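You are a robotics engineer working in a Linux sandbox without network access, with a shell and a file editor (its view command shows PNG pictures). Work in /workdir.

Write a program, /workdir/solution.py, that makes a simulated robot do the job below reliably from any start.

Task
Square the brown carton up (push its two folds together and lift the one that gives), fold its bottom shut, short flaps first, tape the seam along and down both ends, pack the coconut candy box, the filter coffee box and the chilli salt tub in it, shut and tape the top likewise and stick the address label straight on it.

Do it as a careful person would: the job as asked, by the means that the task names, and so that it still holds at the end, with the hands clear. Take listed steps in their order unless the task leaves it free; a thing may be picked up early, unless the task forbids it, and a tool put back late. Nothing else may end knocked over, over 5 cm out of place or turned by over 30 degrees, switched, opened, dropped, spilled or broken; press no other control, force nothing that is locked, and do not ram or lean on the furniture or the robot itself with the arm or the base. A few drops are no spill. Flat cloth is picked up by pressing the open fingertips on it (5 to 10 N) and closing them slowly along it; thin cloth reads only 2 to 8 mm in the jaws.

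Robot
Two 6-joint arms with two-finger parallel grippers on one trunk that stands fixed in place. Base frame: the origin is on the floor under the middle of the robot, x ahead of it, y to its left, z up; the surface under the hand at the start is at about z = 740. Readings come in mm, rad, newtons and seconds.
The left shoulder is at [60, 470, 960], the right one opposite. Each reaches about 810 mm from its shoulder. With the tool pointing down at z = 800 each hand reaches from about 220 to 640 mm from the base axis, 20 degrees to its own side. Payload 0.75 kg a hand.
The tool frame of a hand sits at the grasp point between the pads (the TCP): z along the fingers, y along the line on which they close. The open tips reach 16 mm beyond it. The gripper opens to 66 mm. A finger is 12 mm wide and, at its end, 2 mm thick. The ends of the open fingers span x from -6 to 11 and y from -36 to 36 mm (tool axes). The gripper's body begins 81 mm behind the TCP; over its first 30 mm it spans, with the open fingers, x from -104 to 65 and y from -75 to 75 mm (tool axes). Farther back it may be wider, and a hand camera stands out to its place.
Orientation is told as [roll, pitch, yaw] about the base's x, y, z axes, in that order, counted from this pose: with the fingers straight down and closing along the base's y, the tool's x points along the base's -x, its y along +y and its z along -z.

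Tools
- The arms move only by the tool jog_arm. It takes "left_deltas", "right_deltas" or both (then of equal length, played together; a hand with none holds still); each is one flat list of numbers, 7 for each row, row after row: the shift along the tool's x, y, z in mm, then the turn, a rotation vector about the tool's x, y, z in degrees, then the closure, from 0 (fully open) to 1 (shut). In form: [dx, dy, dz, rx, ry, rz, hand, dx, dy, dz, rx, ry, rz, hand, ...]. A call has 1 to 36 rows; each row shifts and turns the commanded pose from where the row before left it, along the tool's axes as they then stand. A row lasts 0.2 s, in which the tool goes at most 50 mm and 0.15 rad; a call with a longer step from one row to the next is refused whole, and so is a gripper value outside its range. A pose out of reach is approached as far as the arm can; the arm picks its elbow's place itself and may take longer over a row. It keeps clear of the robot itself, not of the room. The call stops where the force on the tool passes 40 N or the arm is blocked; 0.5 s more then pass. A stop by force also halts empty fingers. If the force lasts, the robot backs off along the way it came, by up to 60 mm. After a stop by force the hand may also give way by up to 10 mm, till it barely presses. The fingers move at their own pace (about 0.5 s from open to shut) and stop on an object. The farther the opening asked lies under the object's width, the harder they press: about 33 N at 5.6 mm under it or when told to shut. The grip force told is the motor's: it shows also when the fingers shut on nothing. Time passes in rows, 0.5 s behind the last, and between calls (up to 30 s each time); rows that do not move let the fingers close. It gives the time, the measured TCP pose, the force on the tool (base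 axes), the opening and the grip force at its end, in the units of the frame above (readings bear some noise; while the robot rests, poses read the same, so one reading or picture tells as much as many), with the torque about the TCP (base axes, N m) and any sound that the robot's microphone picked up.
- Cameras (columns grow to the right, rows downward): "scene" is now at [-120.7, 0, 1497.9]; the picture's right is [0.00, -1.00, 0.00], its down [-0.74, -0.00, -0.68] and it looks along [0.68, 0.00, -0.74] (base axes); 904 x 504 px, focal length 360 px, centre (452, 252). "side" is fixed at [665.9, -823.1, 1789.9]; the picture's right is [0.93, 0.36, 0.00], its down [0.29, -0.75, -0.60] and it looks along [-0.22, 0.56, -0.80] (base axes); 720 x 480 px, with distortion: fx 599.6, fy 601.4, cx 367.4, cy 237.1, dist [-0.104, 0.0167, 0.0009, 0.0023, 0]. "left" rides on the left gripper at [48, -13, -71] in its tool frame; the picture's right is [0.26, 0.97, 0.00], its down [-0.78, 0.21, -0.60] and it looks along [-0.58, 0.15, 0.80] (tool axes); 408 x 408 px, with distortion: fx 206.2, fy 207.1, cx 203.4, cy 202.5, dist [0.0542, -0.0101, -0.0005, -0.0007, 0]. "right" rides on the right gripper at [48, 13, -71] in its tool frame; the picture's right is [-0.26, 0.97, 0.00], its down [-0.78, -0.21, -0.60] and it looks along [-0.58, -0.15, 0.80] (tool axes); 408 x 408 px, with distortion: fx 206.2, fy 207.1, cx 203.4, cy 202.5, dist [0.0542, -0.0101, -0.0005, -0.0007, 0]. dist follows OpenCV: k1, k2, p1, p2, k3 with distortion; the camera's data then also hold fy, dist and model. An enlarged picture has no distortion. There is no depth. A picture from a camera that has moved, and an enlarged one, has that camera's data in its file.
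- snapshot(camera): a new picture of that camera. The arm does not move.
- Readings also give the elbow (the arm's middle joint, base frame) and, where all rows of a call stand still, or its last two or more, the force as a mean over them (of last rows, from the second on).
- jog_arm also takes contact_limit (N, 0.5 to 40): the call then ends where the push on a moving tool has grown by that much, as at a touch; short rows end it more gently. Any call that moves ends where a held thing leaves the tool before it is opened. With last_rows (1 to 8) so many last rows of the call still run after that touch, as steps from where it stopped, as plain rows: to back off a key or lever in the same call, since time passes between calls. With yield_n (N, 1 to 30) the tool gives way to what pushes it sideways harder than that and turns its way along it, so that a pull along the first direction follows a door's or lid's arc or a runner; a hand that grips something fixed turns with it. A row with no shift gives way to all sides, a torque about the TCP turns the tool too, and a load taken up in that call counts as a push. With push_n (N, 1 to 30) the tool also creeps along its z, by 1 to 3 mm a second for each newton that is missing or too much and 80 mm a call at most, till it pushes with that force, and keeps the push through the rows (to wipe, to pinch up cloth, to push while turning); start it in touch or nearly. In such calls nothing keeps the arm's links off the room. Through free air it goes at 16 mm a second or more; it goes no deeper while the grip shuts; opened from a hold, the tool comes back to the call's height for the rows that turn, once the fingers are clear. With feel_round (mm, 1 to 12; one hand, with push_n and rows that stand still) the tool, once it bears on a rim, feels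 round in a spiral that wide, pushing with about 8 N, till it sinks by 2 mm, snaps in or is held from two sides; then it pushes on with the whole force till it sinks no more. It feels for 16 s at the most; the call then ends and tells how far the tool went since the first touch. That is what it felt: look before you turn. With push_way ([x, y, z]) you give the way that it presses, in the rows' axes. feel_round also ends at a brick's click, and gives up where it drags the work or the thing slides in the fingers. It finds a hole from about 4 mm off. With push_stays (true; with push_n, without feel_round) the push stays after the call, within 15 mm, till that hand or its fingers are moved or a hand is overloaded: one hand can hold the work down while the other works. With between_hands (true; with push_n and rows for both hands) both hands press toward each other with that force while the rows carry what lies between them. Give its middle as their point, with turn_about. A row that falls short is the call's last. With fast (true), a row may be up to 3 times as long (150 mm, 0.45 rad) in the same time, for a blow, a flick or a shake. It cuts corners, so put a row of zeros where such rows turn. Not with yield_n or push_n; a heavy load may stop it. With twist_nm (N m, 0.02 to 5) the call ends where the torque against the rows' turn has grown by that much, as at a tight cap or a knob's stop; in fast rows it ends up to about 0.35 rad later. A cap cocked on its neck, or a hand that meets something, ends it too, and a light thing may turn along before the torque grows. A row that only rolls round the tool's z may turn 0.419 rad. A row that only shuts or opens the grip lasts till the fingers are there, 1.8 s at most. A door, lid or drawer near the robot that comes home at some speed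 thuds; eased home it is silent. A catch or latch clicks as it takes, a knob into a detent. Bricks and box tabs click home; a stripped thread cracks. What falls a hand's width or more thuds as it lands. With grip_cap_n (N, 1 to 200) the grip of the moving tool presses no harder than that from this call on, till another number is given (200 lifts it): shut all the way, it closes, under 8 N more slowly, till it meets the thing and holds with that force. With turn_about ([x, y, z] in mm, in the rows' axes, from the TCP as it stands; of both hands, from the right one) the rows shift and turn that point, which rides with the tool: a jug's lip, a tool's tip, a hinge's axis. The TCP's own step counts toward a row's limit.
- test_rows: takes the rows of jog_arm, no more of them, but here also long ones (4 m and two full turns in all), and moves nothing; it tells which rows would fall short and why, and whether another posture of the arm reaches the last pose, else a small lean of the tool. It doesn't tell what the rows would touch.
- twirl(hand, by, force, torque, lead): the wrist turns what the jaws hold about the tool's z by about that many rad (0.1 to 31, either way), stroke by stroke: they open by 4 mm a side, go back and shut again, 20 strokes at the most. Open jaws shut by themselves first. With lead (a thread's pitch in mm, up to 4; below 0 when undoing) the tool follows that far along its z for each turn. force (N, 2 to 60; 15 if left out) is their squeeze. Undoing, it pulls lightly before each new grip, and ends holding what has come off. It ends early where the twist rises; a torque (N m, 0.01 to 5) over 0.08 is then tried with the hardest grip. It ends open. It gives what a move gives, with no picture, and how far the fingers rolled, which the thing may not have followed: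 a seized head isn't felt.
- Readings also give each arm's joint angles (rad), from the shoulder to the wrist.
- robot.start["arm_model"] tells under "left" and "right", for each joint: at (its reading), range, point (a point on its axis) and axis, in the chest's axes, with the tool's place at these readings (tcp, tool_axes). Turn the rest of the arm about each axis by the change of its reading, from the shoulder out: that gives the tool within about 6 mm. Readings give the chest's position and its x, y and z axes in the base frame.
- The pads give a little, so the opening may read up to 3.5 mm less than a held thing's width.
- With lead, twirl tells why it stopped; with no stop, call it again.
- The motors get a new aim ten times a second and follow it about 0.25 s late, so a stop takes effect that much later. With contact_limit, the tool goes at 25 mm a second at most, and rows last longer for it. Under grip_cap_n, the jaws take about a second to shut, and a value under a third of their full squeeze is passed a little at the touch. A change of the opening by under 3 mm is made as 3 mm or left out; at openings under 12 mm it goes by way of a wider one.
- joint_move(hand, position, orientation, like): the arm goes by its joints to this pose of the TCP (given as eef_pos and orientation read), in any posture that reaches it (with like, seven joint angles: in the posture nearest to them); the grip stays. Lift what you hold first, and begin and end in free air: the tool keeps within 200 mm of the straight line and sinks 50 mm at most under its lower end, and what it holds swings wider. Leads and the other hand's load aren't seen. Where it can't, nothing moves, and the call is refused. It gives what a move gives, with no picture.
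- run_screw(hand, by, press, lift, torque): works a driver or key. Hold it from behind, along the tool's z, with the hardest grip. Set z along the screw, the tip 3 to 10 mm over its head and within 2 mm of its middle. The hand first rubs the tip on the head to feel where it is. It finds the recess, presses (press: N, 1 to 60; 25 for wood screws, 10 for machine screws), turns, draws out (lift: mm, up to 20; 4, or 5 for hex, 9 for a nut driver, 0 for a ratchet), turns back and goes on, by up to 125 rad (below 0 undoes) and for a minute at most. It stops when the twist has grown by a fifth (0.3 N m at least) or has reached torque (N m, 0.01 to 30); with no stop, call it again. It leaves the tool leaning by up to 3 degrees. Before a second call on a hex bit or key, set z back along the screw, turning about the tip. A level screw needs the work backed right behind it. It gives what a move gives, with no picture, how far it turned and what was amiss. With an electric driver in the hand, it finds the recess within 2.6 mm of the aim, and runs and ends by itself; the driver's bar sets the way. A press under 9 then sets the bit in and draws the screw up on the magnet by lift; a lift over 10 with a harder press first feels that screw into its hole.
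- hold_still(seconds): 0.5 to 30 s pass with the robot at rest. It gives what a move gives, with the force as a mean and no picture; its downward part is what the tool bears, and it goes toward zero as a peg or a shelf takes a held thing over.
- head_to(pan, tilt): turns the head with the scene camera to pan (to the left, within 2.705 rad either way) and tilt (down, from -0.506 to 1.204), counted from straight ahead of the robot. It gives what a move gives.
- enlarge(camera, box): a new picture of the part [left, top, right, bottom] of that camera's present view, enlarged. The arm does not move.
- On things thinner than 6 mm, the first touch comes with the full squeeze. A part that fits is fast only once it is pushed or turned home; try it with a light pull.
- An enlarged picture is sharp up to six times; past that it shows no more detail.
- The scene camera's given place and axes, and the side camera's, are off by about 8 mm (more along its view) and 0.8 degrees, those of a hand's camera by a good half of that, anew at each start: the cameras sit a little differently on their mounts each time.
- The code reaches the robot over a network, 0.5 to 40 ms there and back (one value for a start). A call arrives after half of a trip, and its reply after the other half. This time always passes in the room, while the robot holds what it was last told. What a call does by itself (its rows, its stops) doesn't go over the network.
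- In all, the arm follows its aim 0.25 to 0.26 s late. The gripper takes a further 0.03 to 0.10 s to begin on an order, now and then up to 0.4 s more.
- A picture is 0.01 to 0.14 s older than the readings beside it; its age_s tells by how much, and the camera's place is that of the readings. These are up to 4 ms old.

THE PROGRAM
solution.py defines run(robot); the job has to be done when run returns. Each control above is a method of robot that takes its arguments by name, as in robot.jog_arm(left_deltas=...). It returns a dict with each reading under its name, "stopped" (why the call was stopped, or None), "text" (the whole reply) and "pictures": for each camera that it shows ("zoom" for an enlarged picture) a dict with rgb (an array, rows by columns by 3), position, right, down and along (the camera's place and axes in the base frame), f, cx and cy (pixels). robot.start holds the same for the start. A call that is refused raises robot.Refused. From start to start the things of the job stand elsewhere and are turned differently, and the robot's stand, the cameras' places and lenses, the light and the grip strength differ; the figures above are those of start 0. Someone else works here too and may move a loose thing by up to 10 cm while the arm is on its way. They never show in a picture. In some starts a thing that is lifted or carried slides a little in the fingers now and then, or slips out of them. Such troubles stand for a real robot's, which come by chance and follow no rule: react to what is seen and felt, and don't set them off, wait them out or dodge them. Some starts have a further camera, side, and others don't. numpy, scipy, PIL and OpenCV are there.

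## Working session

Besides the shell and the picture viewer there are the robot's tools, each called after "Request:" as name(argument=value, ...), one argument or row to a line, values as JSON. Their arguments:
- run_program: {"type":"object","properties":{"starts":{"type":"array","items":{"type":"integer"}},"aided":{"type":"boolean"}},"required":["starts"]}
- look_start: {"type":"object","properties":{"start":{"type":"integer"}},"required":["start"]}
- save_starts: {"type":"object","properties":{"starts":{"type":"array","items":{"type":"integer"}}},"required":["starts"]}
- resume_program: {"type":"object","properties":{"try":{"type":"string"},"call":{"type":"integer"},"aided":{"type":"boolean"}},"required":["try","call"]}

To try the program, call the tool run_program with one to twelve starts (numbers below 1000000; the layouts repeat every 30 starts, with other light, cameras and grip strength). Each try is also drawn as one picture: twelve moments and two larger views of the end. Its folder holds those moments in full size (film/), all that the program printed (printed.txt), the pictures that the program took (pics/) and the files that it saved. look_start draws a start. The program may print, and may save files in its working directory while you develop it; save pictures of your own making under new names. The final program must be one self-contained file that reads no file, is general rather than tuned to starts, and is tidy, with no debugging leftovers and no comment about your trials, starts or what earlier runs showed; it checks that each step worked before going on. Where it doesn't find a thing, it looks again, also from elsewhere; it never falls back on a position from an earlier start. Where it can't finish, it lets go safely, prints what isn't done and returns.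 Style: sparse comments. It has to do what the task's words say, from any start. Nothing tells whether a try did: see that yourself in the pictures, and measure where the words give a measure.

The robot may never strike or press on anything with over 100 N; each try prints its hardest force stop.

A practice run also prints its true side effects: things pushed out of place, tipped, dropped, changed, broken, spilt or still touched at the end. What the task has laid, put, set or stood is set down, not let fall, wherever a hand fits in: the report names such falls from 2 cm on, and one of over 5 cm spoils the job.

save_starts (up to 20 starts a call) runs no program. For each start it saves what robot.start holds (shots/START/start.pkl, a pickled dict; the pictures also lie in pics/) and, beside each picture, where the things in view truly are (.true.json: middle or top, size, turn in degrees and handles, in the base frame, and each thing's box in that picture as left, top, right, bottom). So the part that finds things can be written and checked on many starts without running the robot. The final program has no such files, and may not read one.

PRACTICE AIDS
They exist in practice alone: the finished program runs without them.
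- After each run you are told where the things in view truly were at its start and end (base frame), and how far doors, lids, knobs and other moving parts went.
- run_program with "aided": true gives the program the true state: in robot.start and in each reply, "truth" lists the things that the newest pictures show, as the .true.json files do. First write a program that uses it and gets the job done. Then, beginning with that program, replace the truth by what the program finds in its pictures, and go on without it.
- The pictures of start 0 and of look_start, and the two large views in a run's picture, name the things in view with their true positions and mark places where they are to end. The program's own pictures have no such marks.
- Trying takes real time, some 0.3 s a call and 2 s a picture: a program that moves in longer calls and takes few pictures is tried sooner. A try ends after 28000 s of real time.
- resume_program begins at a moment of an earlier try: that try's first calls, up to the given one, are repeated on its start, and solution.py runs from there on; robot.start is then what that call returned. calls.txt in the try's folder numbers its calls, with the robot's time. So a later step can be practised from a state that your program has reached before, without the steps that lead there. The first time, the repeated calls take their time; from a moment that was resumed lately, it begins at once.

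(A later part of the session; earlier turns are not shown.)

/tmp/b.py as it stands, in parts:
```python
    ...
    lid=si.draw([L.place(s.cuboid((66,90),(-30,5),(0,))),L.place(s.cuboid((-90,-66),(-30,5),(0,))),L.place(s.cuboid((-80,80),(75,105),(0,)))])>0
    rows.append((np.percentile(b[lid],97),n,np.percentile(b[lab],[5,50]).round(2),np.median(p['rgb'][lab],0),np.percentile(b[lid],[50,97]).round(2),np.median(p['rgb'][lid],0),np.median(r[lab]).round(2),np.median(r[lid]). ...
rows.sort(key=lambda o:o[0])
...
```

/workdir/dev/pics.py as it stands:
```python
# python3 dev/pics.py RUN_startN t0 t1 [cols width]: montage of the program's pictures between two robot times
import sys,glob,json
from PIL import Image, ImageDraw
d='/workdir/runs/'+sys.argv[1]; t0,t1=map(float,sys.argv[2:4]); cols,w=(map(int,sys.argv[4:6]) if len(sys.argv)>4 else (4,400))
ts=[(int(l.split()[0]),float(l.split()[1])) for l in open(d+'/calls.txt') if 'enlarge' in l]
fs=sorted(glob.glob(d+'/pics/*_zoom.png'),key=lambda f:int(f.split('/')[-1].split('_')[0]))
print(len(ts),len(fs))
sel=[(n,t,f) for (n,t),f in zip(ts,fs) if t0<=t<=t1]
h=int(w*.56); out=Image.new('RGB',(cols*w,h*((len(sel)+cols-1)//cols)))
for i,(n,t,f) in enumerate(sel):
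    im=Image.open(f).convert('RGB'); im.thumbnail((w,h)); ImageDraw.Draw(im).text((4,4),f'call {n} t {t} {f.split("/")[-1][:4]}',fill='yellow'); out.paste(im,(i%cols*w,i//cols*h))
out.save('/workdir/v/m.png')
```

```bash
cd /workdir && sed -i "s/    rows.append((np.percentile/    if not lab.any(): continue\n    rows.append((np.percentile/" /tmp/b.py && python3 /tmp/b.py
```

```text
107_start197 failed
116_start224 failed
125_start253 failed
125_start268 failed
125_start266 [-0.23 -0.21] [237. 234. 223.] [-0.62 -0.61] [179. 139.  86.] 0.23 0.47
118_start231 [-0.25 -0.23] [244. 237. 222.] [-0.62 -0.61] [181. 138.  86.] 0.23 0.47
118_start237 [-0.25 -0.23] [237. 238. 225.] [-0.63 -0.61] [178. 138.  87.] 0.23 0.47
103_start188 [-0.25 -0.24] [246. 245. 234.] [-0.62 -0.61] [179. 143.  92.] 0.25 0.47
118_start232 [-0.24 -0.2 ] [255. 255. 244.] [-0.62 -0.61] [201. 153.  96.] 0.2 0.46
116_start220 [-0.25 -0.23] [255. 254. 234.] [-0.62 -0.61] [198. 146.  91.] 0.17 0.46
112_start211 [-0.26 -0.24] [255. 255. 244.] [-0.61 -0.6 ] [198. 151.  99.] 0.2 0.46
125_start257 [-0.25 -0.23] [251. 237. 222.] [-0.62 -0.6 ] [185. 138.  87.] 0.24 0.47
112_start212 [-0.24 -0.23] [253. 255. 242.] [-0.61 -0.6 ] [188. 150.  96.] 0.24 0.47
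112_start214 [-0.25 -0.23] [243. 246. 236.] [-0.61 -0.6 ] [180. 144.  94.] 0.24 0.47
107_start195 [-0.26 -0.25] [255. 254. 242.] [-0.61 -0.6 ] [181. 145.  96.] 0.26 0.47
125_start251 [-0.24 -0.23] [255. 255. 242.] [-0.61 -0.6 ] [190. 148.  95.] 0.22 0.47
107_start205 [-0.22 -0.18] [252. 255. 255.] [-0.61 -0.6 ] [191. 158. 102.] 0.28 0.47
118_start240 [-0.24 -0.22] [232. 238. 230.] [-0.62 -0.6 ] [169. 139.  89.] 0.25 0.47
112_start216 [-0.27 -0.26] [252. 245. 233.] [-0.61 -0.6 ] [178. 139.  92.] 0.25 0.47
103_start185 [-0.27 -0.26] [251. 240. 225.] [-0.61 -0.6 ] [175. 136.  88.] 0.26 0.46
109_start204 [-0.25 -0.24] [255. 235. 217.] [-0.62 -0.6 ] [187. 136.  85.] 0.23 0.46
103_start186 [-0.23 -0.21] [236. 244. 234.] [-0.62 -0.6 ] [177. 143.  90.] 0.24 0.48
107_start202 [-0.29 -0.28] [239. 244. 242.] [-0.61 -0.6 ] [167. 138.  97.] 0.26 0.47
116_start219 [-0.2  -0.15] [255. 255. 255.] [-0.61 -0.6 ] [222. 171. 107.] 0.21 0.46
101_start29 [-0.26 -0.25] [255. 255. 245.] [-0.61 -0.6 ] [189. 149.  99.] 0.23 0.47
118_start234 [-0.25 -0.23] [224. 231. 230.] [-0.61 -0.6 ] [171. 140.  94.] 0.25 0.47
112_start217 [-0.23 -0.21] [236. 241. 231.] [-0.61 -0.6 ] [176. 143.  90.] 0.24 0.46
103_start191 [-0.21 -0.18] [255. 247. 237.] [-0.61 -0.59] [215. 155.  96.] 0.17 0.47
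112_start206 [-0.27 -0.27] [254. 255. 251.] [-0.6  -0.59] [181. 149. 104.] 0.28 0.48
101_start20 [-0.21 -0.16] [252. 244. 240.] [-0.6  -0.59] [205. 155.  97.] 0.23 0.47
116_start227 [-0.21 -0.18] [253. 244. 237.] [-0.61 -0.59] [203. 155.  96.] 0.24 0.47
102_start20 [-0.21 -0.16] [252. 244. 240.] [-0.6  -0.59] [205. 155.  96.] 0.23 0.47
112_start208 [-0.23 -0.21] [255. 255. 255.] [-0.6  -0.59] [213. 172. 115.] 0.26 0.47
112_start207 [-0.24 -0.22] [248. 245. 241.] [-0.6  -0.58] [194. 151. 100.] 0.24 0.47
125_start242 [-0.24 -0.21] [242. 237. 236.] [-0.59 -0.58] [199. 154. 103.] 0.25 0.47
116_start229 [-0.23 -0.21] [255. 255. 254.] [-0.6  -0.58] [209. 165. 110.] 0.23 0.46
109_start169 [-0.22 -0.19] [255. 255. 255.] [-0.59 -0.58] [213. 171. 113.] 0.25 0.46
103_start189 [-0.22 -0.2 ] [246. 252. 255.] [-0.59 -0.58] [202. 166. 112.] 0.26 0.47
118_start239 [-0.23 -0.21] [240. 239. 242.] [-0.59 -0.58] [192. 156. 106.] 0.27 0.47
103_start187 [-0.21 -0.18] [248. 245. 244.] [-0.59 -0.58] [214. 170. 111.] 0.26 0.47
116_start226 [-0.2  -0.16] [251. 255. 255.] [-0.59 -0.58] [212. 169. 109.] 0.25 0.48
103_start182 [-0.2  -0.15] [252. 250. 246.] [-0.59 -0.58] [227. 176. 110.] 0.2 0.45
125_start259 [-0.21 -0.17] [227. 227. 227.] [-0.59 -0.57] [191. 151.  98.] 0.25 0.48
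107_start203 [-0.18 -0.14] [255. 255. 255.] [-0.58 -0.57] [227. 178. 112.] 0.22 0.46
102_start12 [-0.19 -0.15] [255. 255. 252.] [-0.59 -0.57] [226. 174. 110.] 0.2 0.46
102_start19 [-0.18 -0.14] [254. 251. 252.] [-0.58 -0.57] [234. 180. 114.] 0.2 0.44
107_start201 [-0.2  -0.18] [255. 255. 255.] [-0.58 -0.57] [251. 196. 129.] 0.21 0.45
103_start183 [-0.18 -0.15] [255. 255. 255.] [-0.58 -0.57] [237. 183. 117.] 0.2 0.46
125_start262 [-0.21 -0.16] [255. 255. 253.] [-0.58 -0.56] [227. 174. 113.] 0.2 0.46
116_start222 [-0.23 -0.2 ] [235. 227. 222.] [-0.57 -0.56] [204. 159. 106.] 0.25 0.46
107_start200 [-0.22 -0.19] [255. 246. 242.] [-0.57 -0.56] [205. 153. 102.] 0.22 0.47
118_start235 [-0.18 -0.15] [255. 255. 255.] [-0.57 -0.56] [255. 212. 139.] 0.27 0.45
125_start243 [-0.25 -0.24] [255. 255. 255.] [-0.57 -0.55] [217. 174. 124.] 0.25 0.47
101_start24 [-0.2  -0.17] [248. 247. 246.] [-0.57 -0.55] [207. 164. 109.] 0.25 0.47
116_start218 [-0.19 -0.17] [255. 255. 255.] [-0.57 -0.55] [237. 191. 127.] 0.24 0.45
102_start25 [-0.22 -0.2 ] [255. 255. 255.] [-0.56 -0.55] [229. 185. 127.] 0.25 0.46
118_start233 [-0.17 -0.13] [249. 251. 251.] [-0.56 -0.55] [230. 184. 118.] 0.23 0.45
116_start221 [-0.21 -0.17] [255. 255. 255.] [-0.57 -0.55] [241. 187. 124.] 0.21 0.46
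103_start184 [-0.23 -0.22] [255. 255. 255.] [-0.56 -0.55] [217. 181. 128.] 0.29 0.47
107_start194 [-0.25 -0.25] [252. 254. 255.] [-0.55 -0.54] [211. 176. 129.] 0.28 0.47
103_start192 [-0.2  -0.19] [255. 255. 255.] [-0.55 -0.54] [248. 208. 144.] 0.29 0.46
118_start230 [-0.21 -0.19] [255. 255. 255.] [-0.55 -0.54] [239. 194. 135.] 0.25 0.46
116_start223 [-0.16 -0.11] [244. 237. 232.] [-0.55 -0.53] [230. 180. 112.] 0.24 0.46
103_start193 [-0.2  -0.19] [255. 255. 255.] [-0.55 -0.53] [247. 201. 139.] 0.26 0.46
116_start225 [-0.16 -0.14] [255. 255. 255.] [-0.55 -0.53] [255. 211. 139.] 0.23 0.41
116_start228 [-0.24 -0.24] [255. 255. 255.] [-0.54 -0.53] [239. 194. 142.] 0.25 0.45
112_start210 [-0.19 -0.16] [255. 254. 251.] [-0.54 -0.51] [248. 192. 128.] 0.19 0.44
108_start199 [-0.19 -0.16] [239. 233. 231.] [-0.52 -0.51] [228. 185. 127.] 0.25 0.43
109_start199 [-0.19 -0.16] [239. 233. 231.] [-0.52 -0.5 ] [229. 185. 127.] 0.25 0.43
125_start244 [-0.21 -0.2 ] [255. 246. 246.] [-0.51 -0.5 ] [245. 202. 147.] 0.28 0.43
125_start265 [-0.19 -0.17] [248. 244. 244.] [-0.51 -0.49] [239. 195. 137.] 0.27 0.45
112_start215 [-0.22 -0.21] [255. 255. 255.] [-0.5  -0.49] [255. 224. 166.] 0.24 0.37
118_start241 [-0.18 -0.15] [249. 249. 249.] [-0.5  -0.47] [245. 212. 148.] 0.26 0.4
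118_start238 [-0.19 -0.15] [255. 252. 246.] [-0.49 -0.47] [255. 220. 152.] 0.18 0.31
125_start261 [-0.19 -0.17] [255. 255. 255.] [-0.48 -0.45] [255. 236. 172.] 0.25 0.33
112_start209 [-0.21 -0.21] [253. 255. 255.] [-0.46 -0.45] [252. 247. 191.] 0.37 0.4
107_start198 [-0.16 -0.14] [255. 255. 255.] [-0.48 -0.44] [255. 253. 178.] 0.25 0.25
107_start196 [-0.2 -0.2] [254. 255. 255.] [-0.43 -0.39] [254. 243. 192.] 0.32 0.36
125_start268 [-0.21 -0.18] [253. 248. 244.] [-0.39 -0.34] [253. 241. 191.] 0.17 0.2
```

```bash
cd /workdir && sed -n 1,330p src/b_robot.py
```

```text
# ---------------------------------------------------------------- motion

class Way(namedtuple('Way', 'P R gap F', defaults=(None, None, None, ZERO))):
    """A waypoint: place of the working point, tool axes, opening and force to exert."""

    def moved(self, shift):
        return self._replace(P=self.P + shift)

    def backed(self, by):
        return self.moved(-by * self.R[:, 2])

    def pushing(self, force):
        return self._replace(F=force)

    def opened(self, gap):
        return self._replace(gap=gap)

    def after(self, last):
        return Way(*(old if new is None else new for new, old in zip(self, last)))

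    def towards(self, end, rows):
        turn = rotvec(self.R.T @ end.R)
        return [Way(self.P + (end.P - self.P) * u, self.R @ rot(turn * u), end.gap, self.F + (end.F - self.F) * u)
                for u in np.arange(1, rows + 1) / rows]


def raised(ways, by):
    return [way.moved(Z * by) for way in ways]


class Arm:
    """One arm, in calibrated coordinates: `zero` is what its joint readings lack, `mount` what its base's place lacks."""

    def __init__(self, rig, side, reply):
        self.rig, self.side = rig, side
        self.outward = Y if side == 'left' else -Y
        self.zero, self.mount, self.sense = np.zeros(6), ZERO, np.zeros(6)
        self.point, self.load = TIP, (ZERO, ZERO)
        self.goal, self.held = Way(gap=OPEN), None
        self.table_colour = find_table_colour(reply['pictures'][side]['rgb'])
        self.read(reply)
        self.resync()

    def read(self, reply):
        self.motors = np.delete(vec(*reply[self.side + '_joint angles']), 2) * JOINT_SIGN[self.side]
        self.told = (vec(*reply[self.side + '_eef_pos']),
                     Rotation.from_euler('xyz', reply[self.side + '_orientation']).as_matrix() @ DOWN)
        self.gap = reply[self.side + '_grip_width']

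    def way_at(self, q):
        p, R = chain(self.side, q)[:2]
        return Way(p + self.mount + R @ self.point, R, self.goal.gap)

    def tcp(self, way):
        return way.P - way.R @ self.point - self.mount, way.R

    @property
    def now(self):
        return self.way_at(self.motors + self.zero)

    @property
    def miss(self):
        return norm(self.now.P - self.goal.P)

    def resync(self):
        self.sent, self.plan, self.goal = self.told, self.motors + self.zero, self.now

    def work_with(self, point):
        self.goal = self.goal.moved(self.goal.R @ (point - self.point))
        self.point = point

    def rows_to(self, start, end, step, turn):
        shift = max(norm(end.P - start.P), norm(end.P - start.P - (end.R - start.R) @ self.point))
        angle, force = norm(rotvec(start.R.T @ end.R)), norm(end.F - start.F)
        return max(1, math.ceil(max(shift / step, angle / turn, force / min(4, .4 * step))))

    def room(self, q, ways):
        """The least room (rad) that the joints keep on the way from q through the waypoints."""
        least, last = 1, self.way_at(q)
        for way in ways:
            way = way.after(last)
            for w in last.towards(way, self.rows_to(last, way, 20, .07)):
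                following = nearest_posture(self.side, *self.tcp(w), q)
                if following is None:
                    return -9
                least = min(least, (following - LOW).min(), (HIGH - following).min(), .7 - np.abs(following - q).max())
                q = following
            last = way
        return least

    def best_posture(self, ways):
        options = [(self.room(q, ways), q) for q in postures(self.side, *self.tcp(ways[0]))]
        return max(options, key=lambda o: min(o[0], .3) + .02 * (o[1][4] > 0), default=(-9, None))

    def joints(self, way, q):
        q = nearest_posture(self.side, *self.tcp(way), q)
        if q is None or (q < LOW - .03).any() or (q > HIGH).any():
            raise Failed(f'the {self.side} arm cannot reach {way.P.round()}')
        return q

    def row(self, way):
        """The next jog row; its aim leads the waypoint by what the soft joints will yield."""
        q = self.joints(way, self.plan)
        self.sense = np.clip(self.sense + (q - self.plan) / .01, -1, 1)
        self.plan, self.goal = q, way
        effort = torques(self.side, q, self.point, way.F) + torques(self.side, q, *self.load)
        p, R = chain(self.side, q - self.zero - lag(self.side, q, self.sense) + effort / STIFFNESS)[:2]
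        p0, R0 = self.sent
        shift, turn = R0.T @ (p - p0), rotvec(R0.T @ R)
        shift, turn = shift / max(1, norm(shift) / 49.5), turn / max(1, norm(turn) / .148)
        self.sent = p0 + R0 @ shift, R0 @ rot(turn)
        return [float(v) for v in (*shift, *turn / DEG, 1 - way.gap / OPEN)]

    def look(self):
        """A picture of the hand's camera, placed by the calibrated joints."""
        picture = self.rig.call('enlarge', camera=self.side, box=[0, 0, 408, 408])['pictures']['zoom']
        sight = Sight(picture, np.zeros(6), self.table_colour)
        (p, R), now = self.told, self.now
        turn = now.R @ R.T
        sight.origin, sight.axes = now.P - now.R @ self.point + turn @ (sight.origin - p), sight.axes @ turn.T
        return sight

    def go(self, *ways, **options):
        self.rig.play({self: ways}, **options)

    def shift(self, by, **options):
        self.go(Way(self.goal.P + by), **options)

    def grip(self, gap, **options):
        self.held = None
        self.go(self.goal.opened(gap), hold=3, **options)

    def mind(self, name):
        """From now on, notice if the fingers close further."""
        self.held = name, self.gap - 8

    def check_hold(self):
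        if self.held and self.gap < self.held[1]:
            (name, _), self.held = self.held, None
            raise Failed(f'the {name} has slipped out of the fingers')

    def jump(self, q, splits=2):
        """Go to a posture by the joints, in halves if the whole move is refused."""
        p, R = chain(self.side, q - self.zero)[:2]
        try:
            reply = self.rig.call('joint_move', hand=self.side, position=p.tolist(),
                                  orientation=Rotation.from_matrix(R @ DOWN).as_euler('xyz').tolist(),
                                  like=np.insert((q - self.zero) * JOINT_SIGN[self.side], 2, 0).tolist())
        except Failed:
            print('refused', self.side, self.plan, q, splits)  # DEV
            if not splits:
                raise
            self.jump((self.plan + q) / 2, splits - 1)
            return self.jump(q, splits - 1)
        if reply['stopped']:
            self.resync()
            raise Failed(f'the {self.side} arm was stopped: {reply["stopped"]}')
        self.sense = np.clip(self.sense + (q - self.plan) / .01, -1, 1)
        self.sent, self.plan, self.goal = (p, R), q, self.way_at(q)

    @property
    def parked(self):
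        return np.abs(self.plan[:3] - PARKED).max() < .05

    def withdraw(self):
        """Stop pressing, draw the empty hand back and up, and park it."""
        self.load = ZERO, ZERO
        self.work_with(TIP)
        if self.parked:
            return
        here = self.now
        for back, up in ((30, 110), (60, 50), (80, 0), (0, 40)):
            way = here.backed(back).moved(Z * up)
            if self.room(self.plan, [here, way]) > 0:
                self.go(here, way, step=20)
                break
        else:
            self.rig.call('jog_arm', **{self.side + '_deltas': [0, 0, -20, 0, 0, 0, 1 - here.gap / OPEN] * 4})
            self.resync()
        self.park()

    def park(self):
        if not self.parked:
            self.jump(np.r_[PARKED, self.plan[3:]])

    def enter(self, ways):
        """Come from the parking place to the first waypoint, in a posture that can follow the others."""
        room, q = self.best_posture(ways)
        if room < 0:
            raise Failed(f'the {self.side} arm has no way through {[w.P.round().tolist() for w in ways]}')
        self.park()
        self.jump(np.r_[PARKED, q[3:]])
        self.jump(q)
        self.go(ways[0])


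class Rig:
    """Both arms and the cameras."""

    def __init__(self, robot):
        self.robot = robot
        self.left, self.right = self.arms = [Arm(self, side, robot.start) for side in ('left', 'right')]
        self.camera_error = np.zeros(6)
        self.wide = self.table_colour = None

    def call(self, tool, **arguments):
        try:
            reply = getattr(self.robot, tool)(**arguments)
        except self.robot.Refused as refusal:
            raise Failed(f'{tool} was refused: {refusal}') from None
        if 'left_eef_pos' in reply:
            for arm in self.arms:
                arm.read(reply)
        return reply

    def wait(self, seconds):
        self.call('hold_still', seconds=seconds)

    def play(self, paths, step=34, turn=.12, hold=0, **options):
        """Move the arms through equally many waypoints each, at most `step` and `turn` a row."""
        arms, rows = list(paths), []
        last, qs = [arm.goal for arm in arms], [arm.plan for arm in arms]
        for ends in zip(*paths.values()):
            ends = [way.after(old) for way, old in zip(ends, last)]
            count = max(arm.rows_to(old, way, step, turn) for arm, old, way in zip(arms, last, ends))
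            for ways in zip(*[old.towards(way, count) for old, way in zip(last, ends)]):
                following = [arm.joints(way, q) for arm, way, q in zip(arms, ways, qs)]
                parts = 1 + int(np.abs(np.subtract(following, qs)).max() / .22)
                rows += zip(*[old.towards(way, parts) for old, way in zip(last, ways)])
                last, qs = ways, following
        rows += [rows[-1]] * hold
        for _ in range(4 + len(rows) // 36):
            reply = self.call('jog_arm', **options, **{
                arm.side + '_deltas': [v for ways in rows[:36] for v in arm.row(ways[i])] for i, arm in enumerate(arms)})
            stop = reply['stopped'] or 'as far as the arm can' in reply['text'] and 'a pose is out of reach'
            lost = stop and 'left the tool' in stop
            if lost and any(arm.held for arm in arms):
                self.wait(1)
            for arm in arms * bool(stop):
                arm.resync()
            for arm in arms:
                arm.check_hold()
            done = lost and re.search(r'row (\d+)', stop)
            if stop and not done:
                break
            rows = rows[min(int(done.group(1)), len(rows) - 1) if stop else 36:]
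            if not rows:
                return
        raise Failed(stop)

    def settle(self, *arms, widest=math.inf):
        """Let the pressing hands go on until they bear on something with just their force, or are pried that far open."""
        for _ in range(8):
            misses = [unit(arm.goal.F) * ((arm.now.P - arm.goal.P) @ unit(arm.goal.F)) for arm in arms]
            if max(map(norm, misses)) < 1.5 or any(arm.gap > widest for arm in arms):
                break
            self.play({arm: [arm.goal.moved(miss)] for arm, miss in zip(arms, misses)})

    def both(self, *pairs, **options):
        self.play(dict(zip(self.arms, zip(*pairs))), **options)

    def enter(self, pairs):
        for arm, ways in zip(self.arms, zip(*pairs)):
            arm.enter(ways)

    def park(self):
        for arm in self.arms:
            arm.park()

    def withdraw(self):
        for arm in self.arms:
            arm.withdraw()

    def face(self, pan, tilt):
        self.call('head_to', pan=pan, tilt=tilt)
        self.wide = Sight(self.call('snapshot', camera='scene')['pictures']['scene'], self.camera_error)

    def look(self, P, height):
        """An enlarged scene picture about a place, `height` mm high there."""
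        wide = self.wide
        rows, columns = wide.rgb.shape[:2]
        half = vec(columns / rows, 1) * height * wide.scale(P) / 2
        u = wide.project(P)
        box = np.r_[np.maximum(u - half, 0), np.minimum(u + half, (columns, rows))]
        picture = self.call('enlarge', camera='scene', box=[int(v) for v in box])['pictures']['zoom']
        return Sight(picture, self.camera_error, self.table_colour)
```

```bash
cd /workdir && awk '{print $1,$2,$4,$5,$6,$7,$8,$9,$10,$11}' runs/125_start244/calls.txt | sed -n 150,420p | grep -v "enlarge\|snapshot\|head_to" | tr '\n' ';' | sed 's/ *;/; /g' | cut -c1-6000; ls runs/125_start244
```

```text
150 221.1 jog_arm; 152 222.8 joint_move; 153 225.5 joint_move; 154 226.7 joint_move; 155 228.0 jog_arm; 157 231.0 jog_arm; 158 232.7 jog_arm; 159 233.4 jog_arm; 160 239.0 hold_still; 161 240.1 jog_arm; 162 242.5 jog_arm; 164 244.0 joint_move; 165 246.2 joint_move; 166 247.9 joint_move; 167 248.7 jog_arm; 169 250.6 jog_arm; 170 254.0 jog_arm; 171 255.0 jog_arm; 172 258.4 jog_arm; 174 261.0 jog_arm; 175 264.2 jog_arm; 176 265.1 jog_arm; 177 267.7 jog_arm; 180 270.6 jog_arm; 181 271.8 joint_move; 183 274.3 joint_move; 184 275.9 joint_move; 185 277.1 jog_arm; 187 278.7 jog_arm; 188 279.9 jog_arm; 189 281.4 jog_arm; 190 286.6 jog_arm; 192 290.1 jog_arm; 193 292.9 jog_arm; 195 296.4 jog_arm; 196 299.5 jog_arm; 199 304.1 jog_arm; 200 304.9 jog_arm; 201 306.2 jog_arm; 202 307.0 jog_arm; 203 307.7 jog_arm; 204 309.9 jog_arm; 205 310.8 jog_arm; 206 312.4 jog_arm; 208 315.2 jog_arm; 209 317.0 joint_move; 210 319.7 joint_move; 211 322.0 joint_move; 212 322.8 jog_arm; 214 324.8 jog_arm; 215 326.8 jog_arm; 216 327.5 jog_arm; 217 332.0 jog_arm; 218 332.7 jog_arm; 219 333.9 jog_arm; 220 334.7 jog_arm; 221 335.5 jog_arm; 222 336.2 jog_arm; 223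 337.0 jog_arm; 224 339.2 jog_arm; 225 340.3 jog_arm; 226 342.1 jog_arm; 227 342.8 jog_arm; 228 344.2 jog_arm; 229 344.9 jog_arm; 230 345.7 jog_arm; 231 347.1 jog_arm; 232 352.9 jog_arm; 233 353.9 jog_arm; 234 356.4 jog_arm; 235 358.0 hold_still; 236 360.9 jog_arm; 237 363.2 joint_move; 238 365.4 jog_arm; 239 367.2 joint_move; 242 371.9 joint_move; 243 373.3 joint_move; 244 374.0 jog_arm; 245 380.3 jog_arm; 246 381.5 joint_move; 248 397.7 joint_move; 249 399.2 joint_move; 250 400.0 jog_arm; 251 406.1 jog_arm; 252 407.3 joint_move; 254 412.8 joint_move; 255 413.9 joint_move; 256 414.7 jog_arm; 257 420.9 jog_arm; 258 422.3 joint_move; 260 434.6 joint_move; 261 436.2 joint_move; 262 437.0 jog_arm; 263 443.2 jog_arm; 264 444.5 joint_move; 267 449.4 joint_move; 268 451.0 joint_move; 269 451.8 jog_arm; 271 453.4 joint_move; 272 456.8 joint_move; 273 458.0 joint_move; 274 459.2 jog_arm; 275 465.4 jog_arm; 276 466.8 joint_move; 277 468.4 joint_move; 278 470.0 joint_move; 279 471.3 jog_arm; 281 473.0 joint_move; 282 478.8 joint_move; 283 480.5 joint_move; 284 481.7 jog_arm; 285 487.9 jog_arm; 286 489.4 joint_move; 287 490.6 joint_move; 288 492.2 joint_move; 289 493.4 jog_arm; 291 495.1 joint_move; 292 499.4 joint_move; 293 500.9 joint_move; 294 502.1 jog_arm; 295 508.3 jog_arm; 296 509.5 joint_move; 297 511.5 joint_move; 298 513.1 joint_move; 299 513.9 jog_arm; 301 515.5 joint_move; 302 519.5 joint_move; 303 520.8 joint_move; 304 522.0 jog_arm; 305 528.2 jog_arm; 306 529.6 joint_move; 307 531.5 joint_move; 308 533.2 joint_move; 309 534.4 jog_arm; 311 536.1 joint_move; 313 539.0 joint_move; 314 540.6 joint_move; 315 541.3 jog_arm; 317 543.0 joint_move; 318 547.0 joint_move; 319 548.3 joint_move; 320 549.6 jog_arm; 321 551.1 jog_arm; 322 552.3 jog_arm; 323 553.8 jog_arm; 324 559.2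 jog_arm; 326 562.5 jog_arm; 327 565.1 jog_arm; 329 568.5 jog_arm; 330 571.4 jog_arm; 332 575.1 jog_arm; 333 578.5 jog_arm; 335 583.3 jog_arm; 336 585.4 jog_arm; 337 587.3 jog_arm; 338 589.4 jog_arm; 339 590.6 joint_move; 341 593.5 joint_move; 342 594.5 joint_move; 343 595.8 jog_arm; 345 596.9 joint_move; 346 602.6 joint_move; 347 603.9 joint_move; 348 604.7 jog_arm; 349 606.9 jog_arm; 350 607.9 joint_move; 352 610.2 joint_move; 353 611.2 joint_move; 354 612.5 jog_arm; 356 613.6 joint_move; 357 620.0 joint_move; 358 621.7 joint_move; 359 622.5 jog_arm; 360 623.8 jog_arm; 361 625.0 jog_arm; 362 626.7 jog_arm; 363 634.5 jog_arm; 364 636.5 jog_arm; 366 639.6 jog_arm; 367 641.9 jog_arm; 369 645.0 jog_arm; 370 647.8 jog_arm; 372 651.3 jog_arm; 373 654.5 jog_arm; 375 658.0 jog_arm; 376 663.4 jog_arm; 377 664.7 jog_arm; 378 666.7 jog_arm; 381 669.8 jog_arm; 382 670.9 joint_move; 383 673.3 joint_move; 384 675.0 joint_move; 385 675.9 jog_arm; 386 678.5 joint_move; 387 680.0 joint_move; 388 681.3 jog_arm; 390 683.5 jog_arm; 391 691.1 jog_arm; 393 692.4 jog_arm; 395 696.3 jog_arm; 396 698.0 joint_move; 397 699.5 joint_move; 399 701.1 joint_move; 400 702.7 joint_move; 401 703.5 jog_arm; 402 704.7 jog_arm; 403 707.7 jog_arm; 406 710.8 joint_move; 407 712.4 joint_move; 408 713.6 jog_arm; 410 715.2 jog_arm; 411 716.4 jog_arm; 412 717.9 jog_arm; 413 723.2 jog_arm; 415 726.5 jog_arm; 416 729.0 jog_arm; 418 732.4 jog_arm; 419 735.3 jog_arm; 
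calls.txt
film
film.png
pics
printed.txt
solution.py
```

```bash
cd /workdir && python3 dev/pics.py 125_start244 365 690 5 380
```

```text
185 185
```

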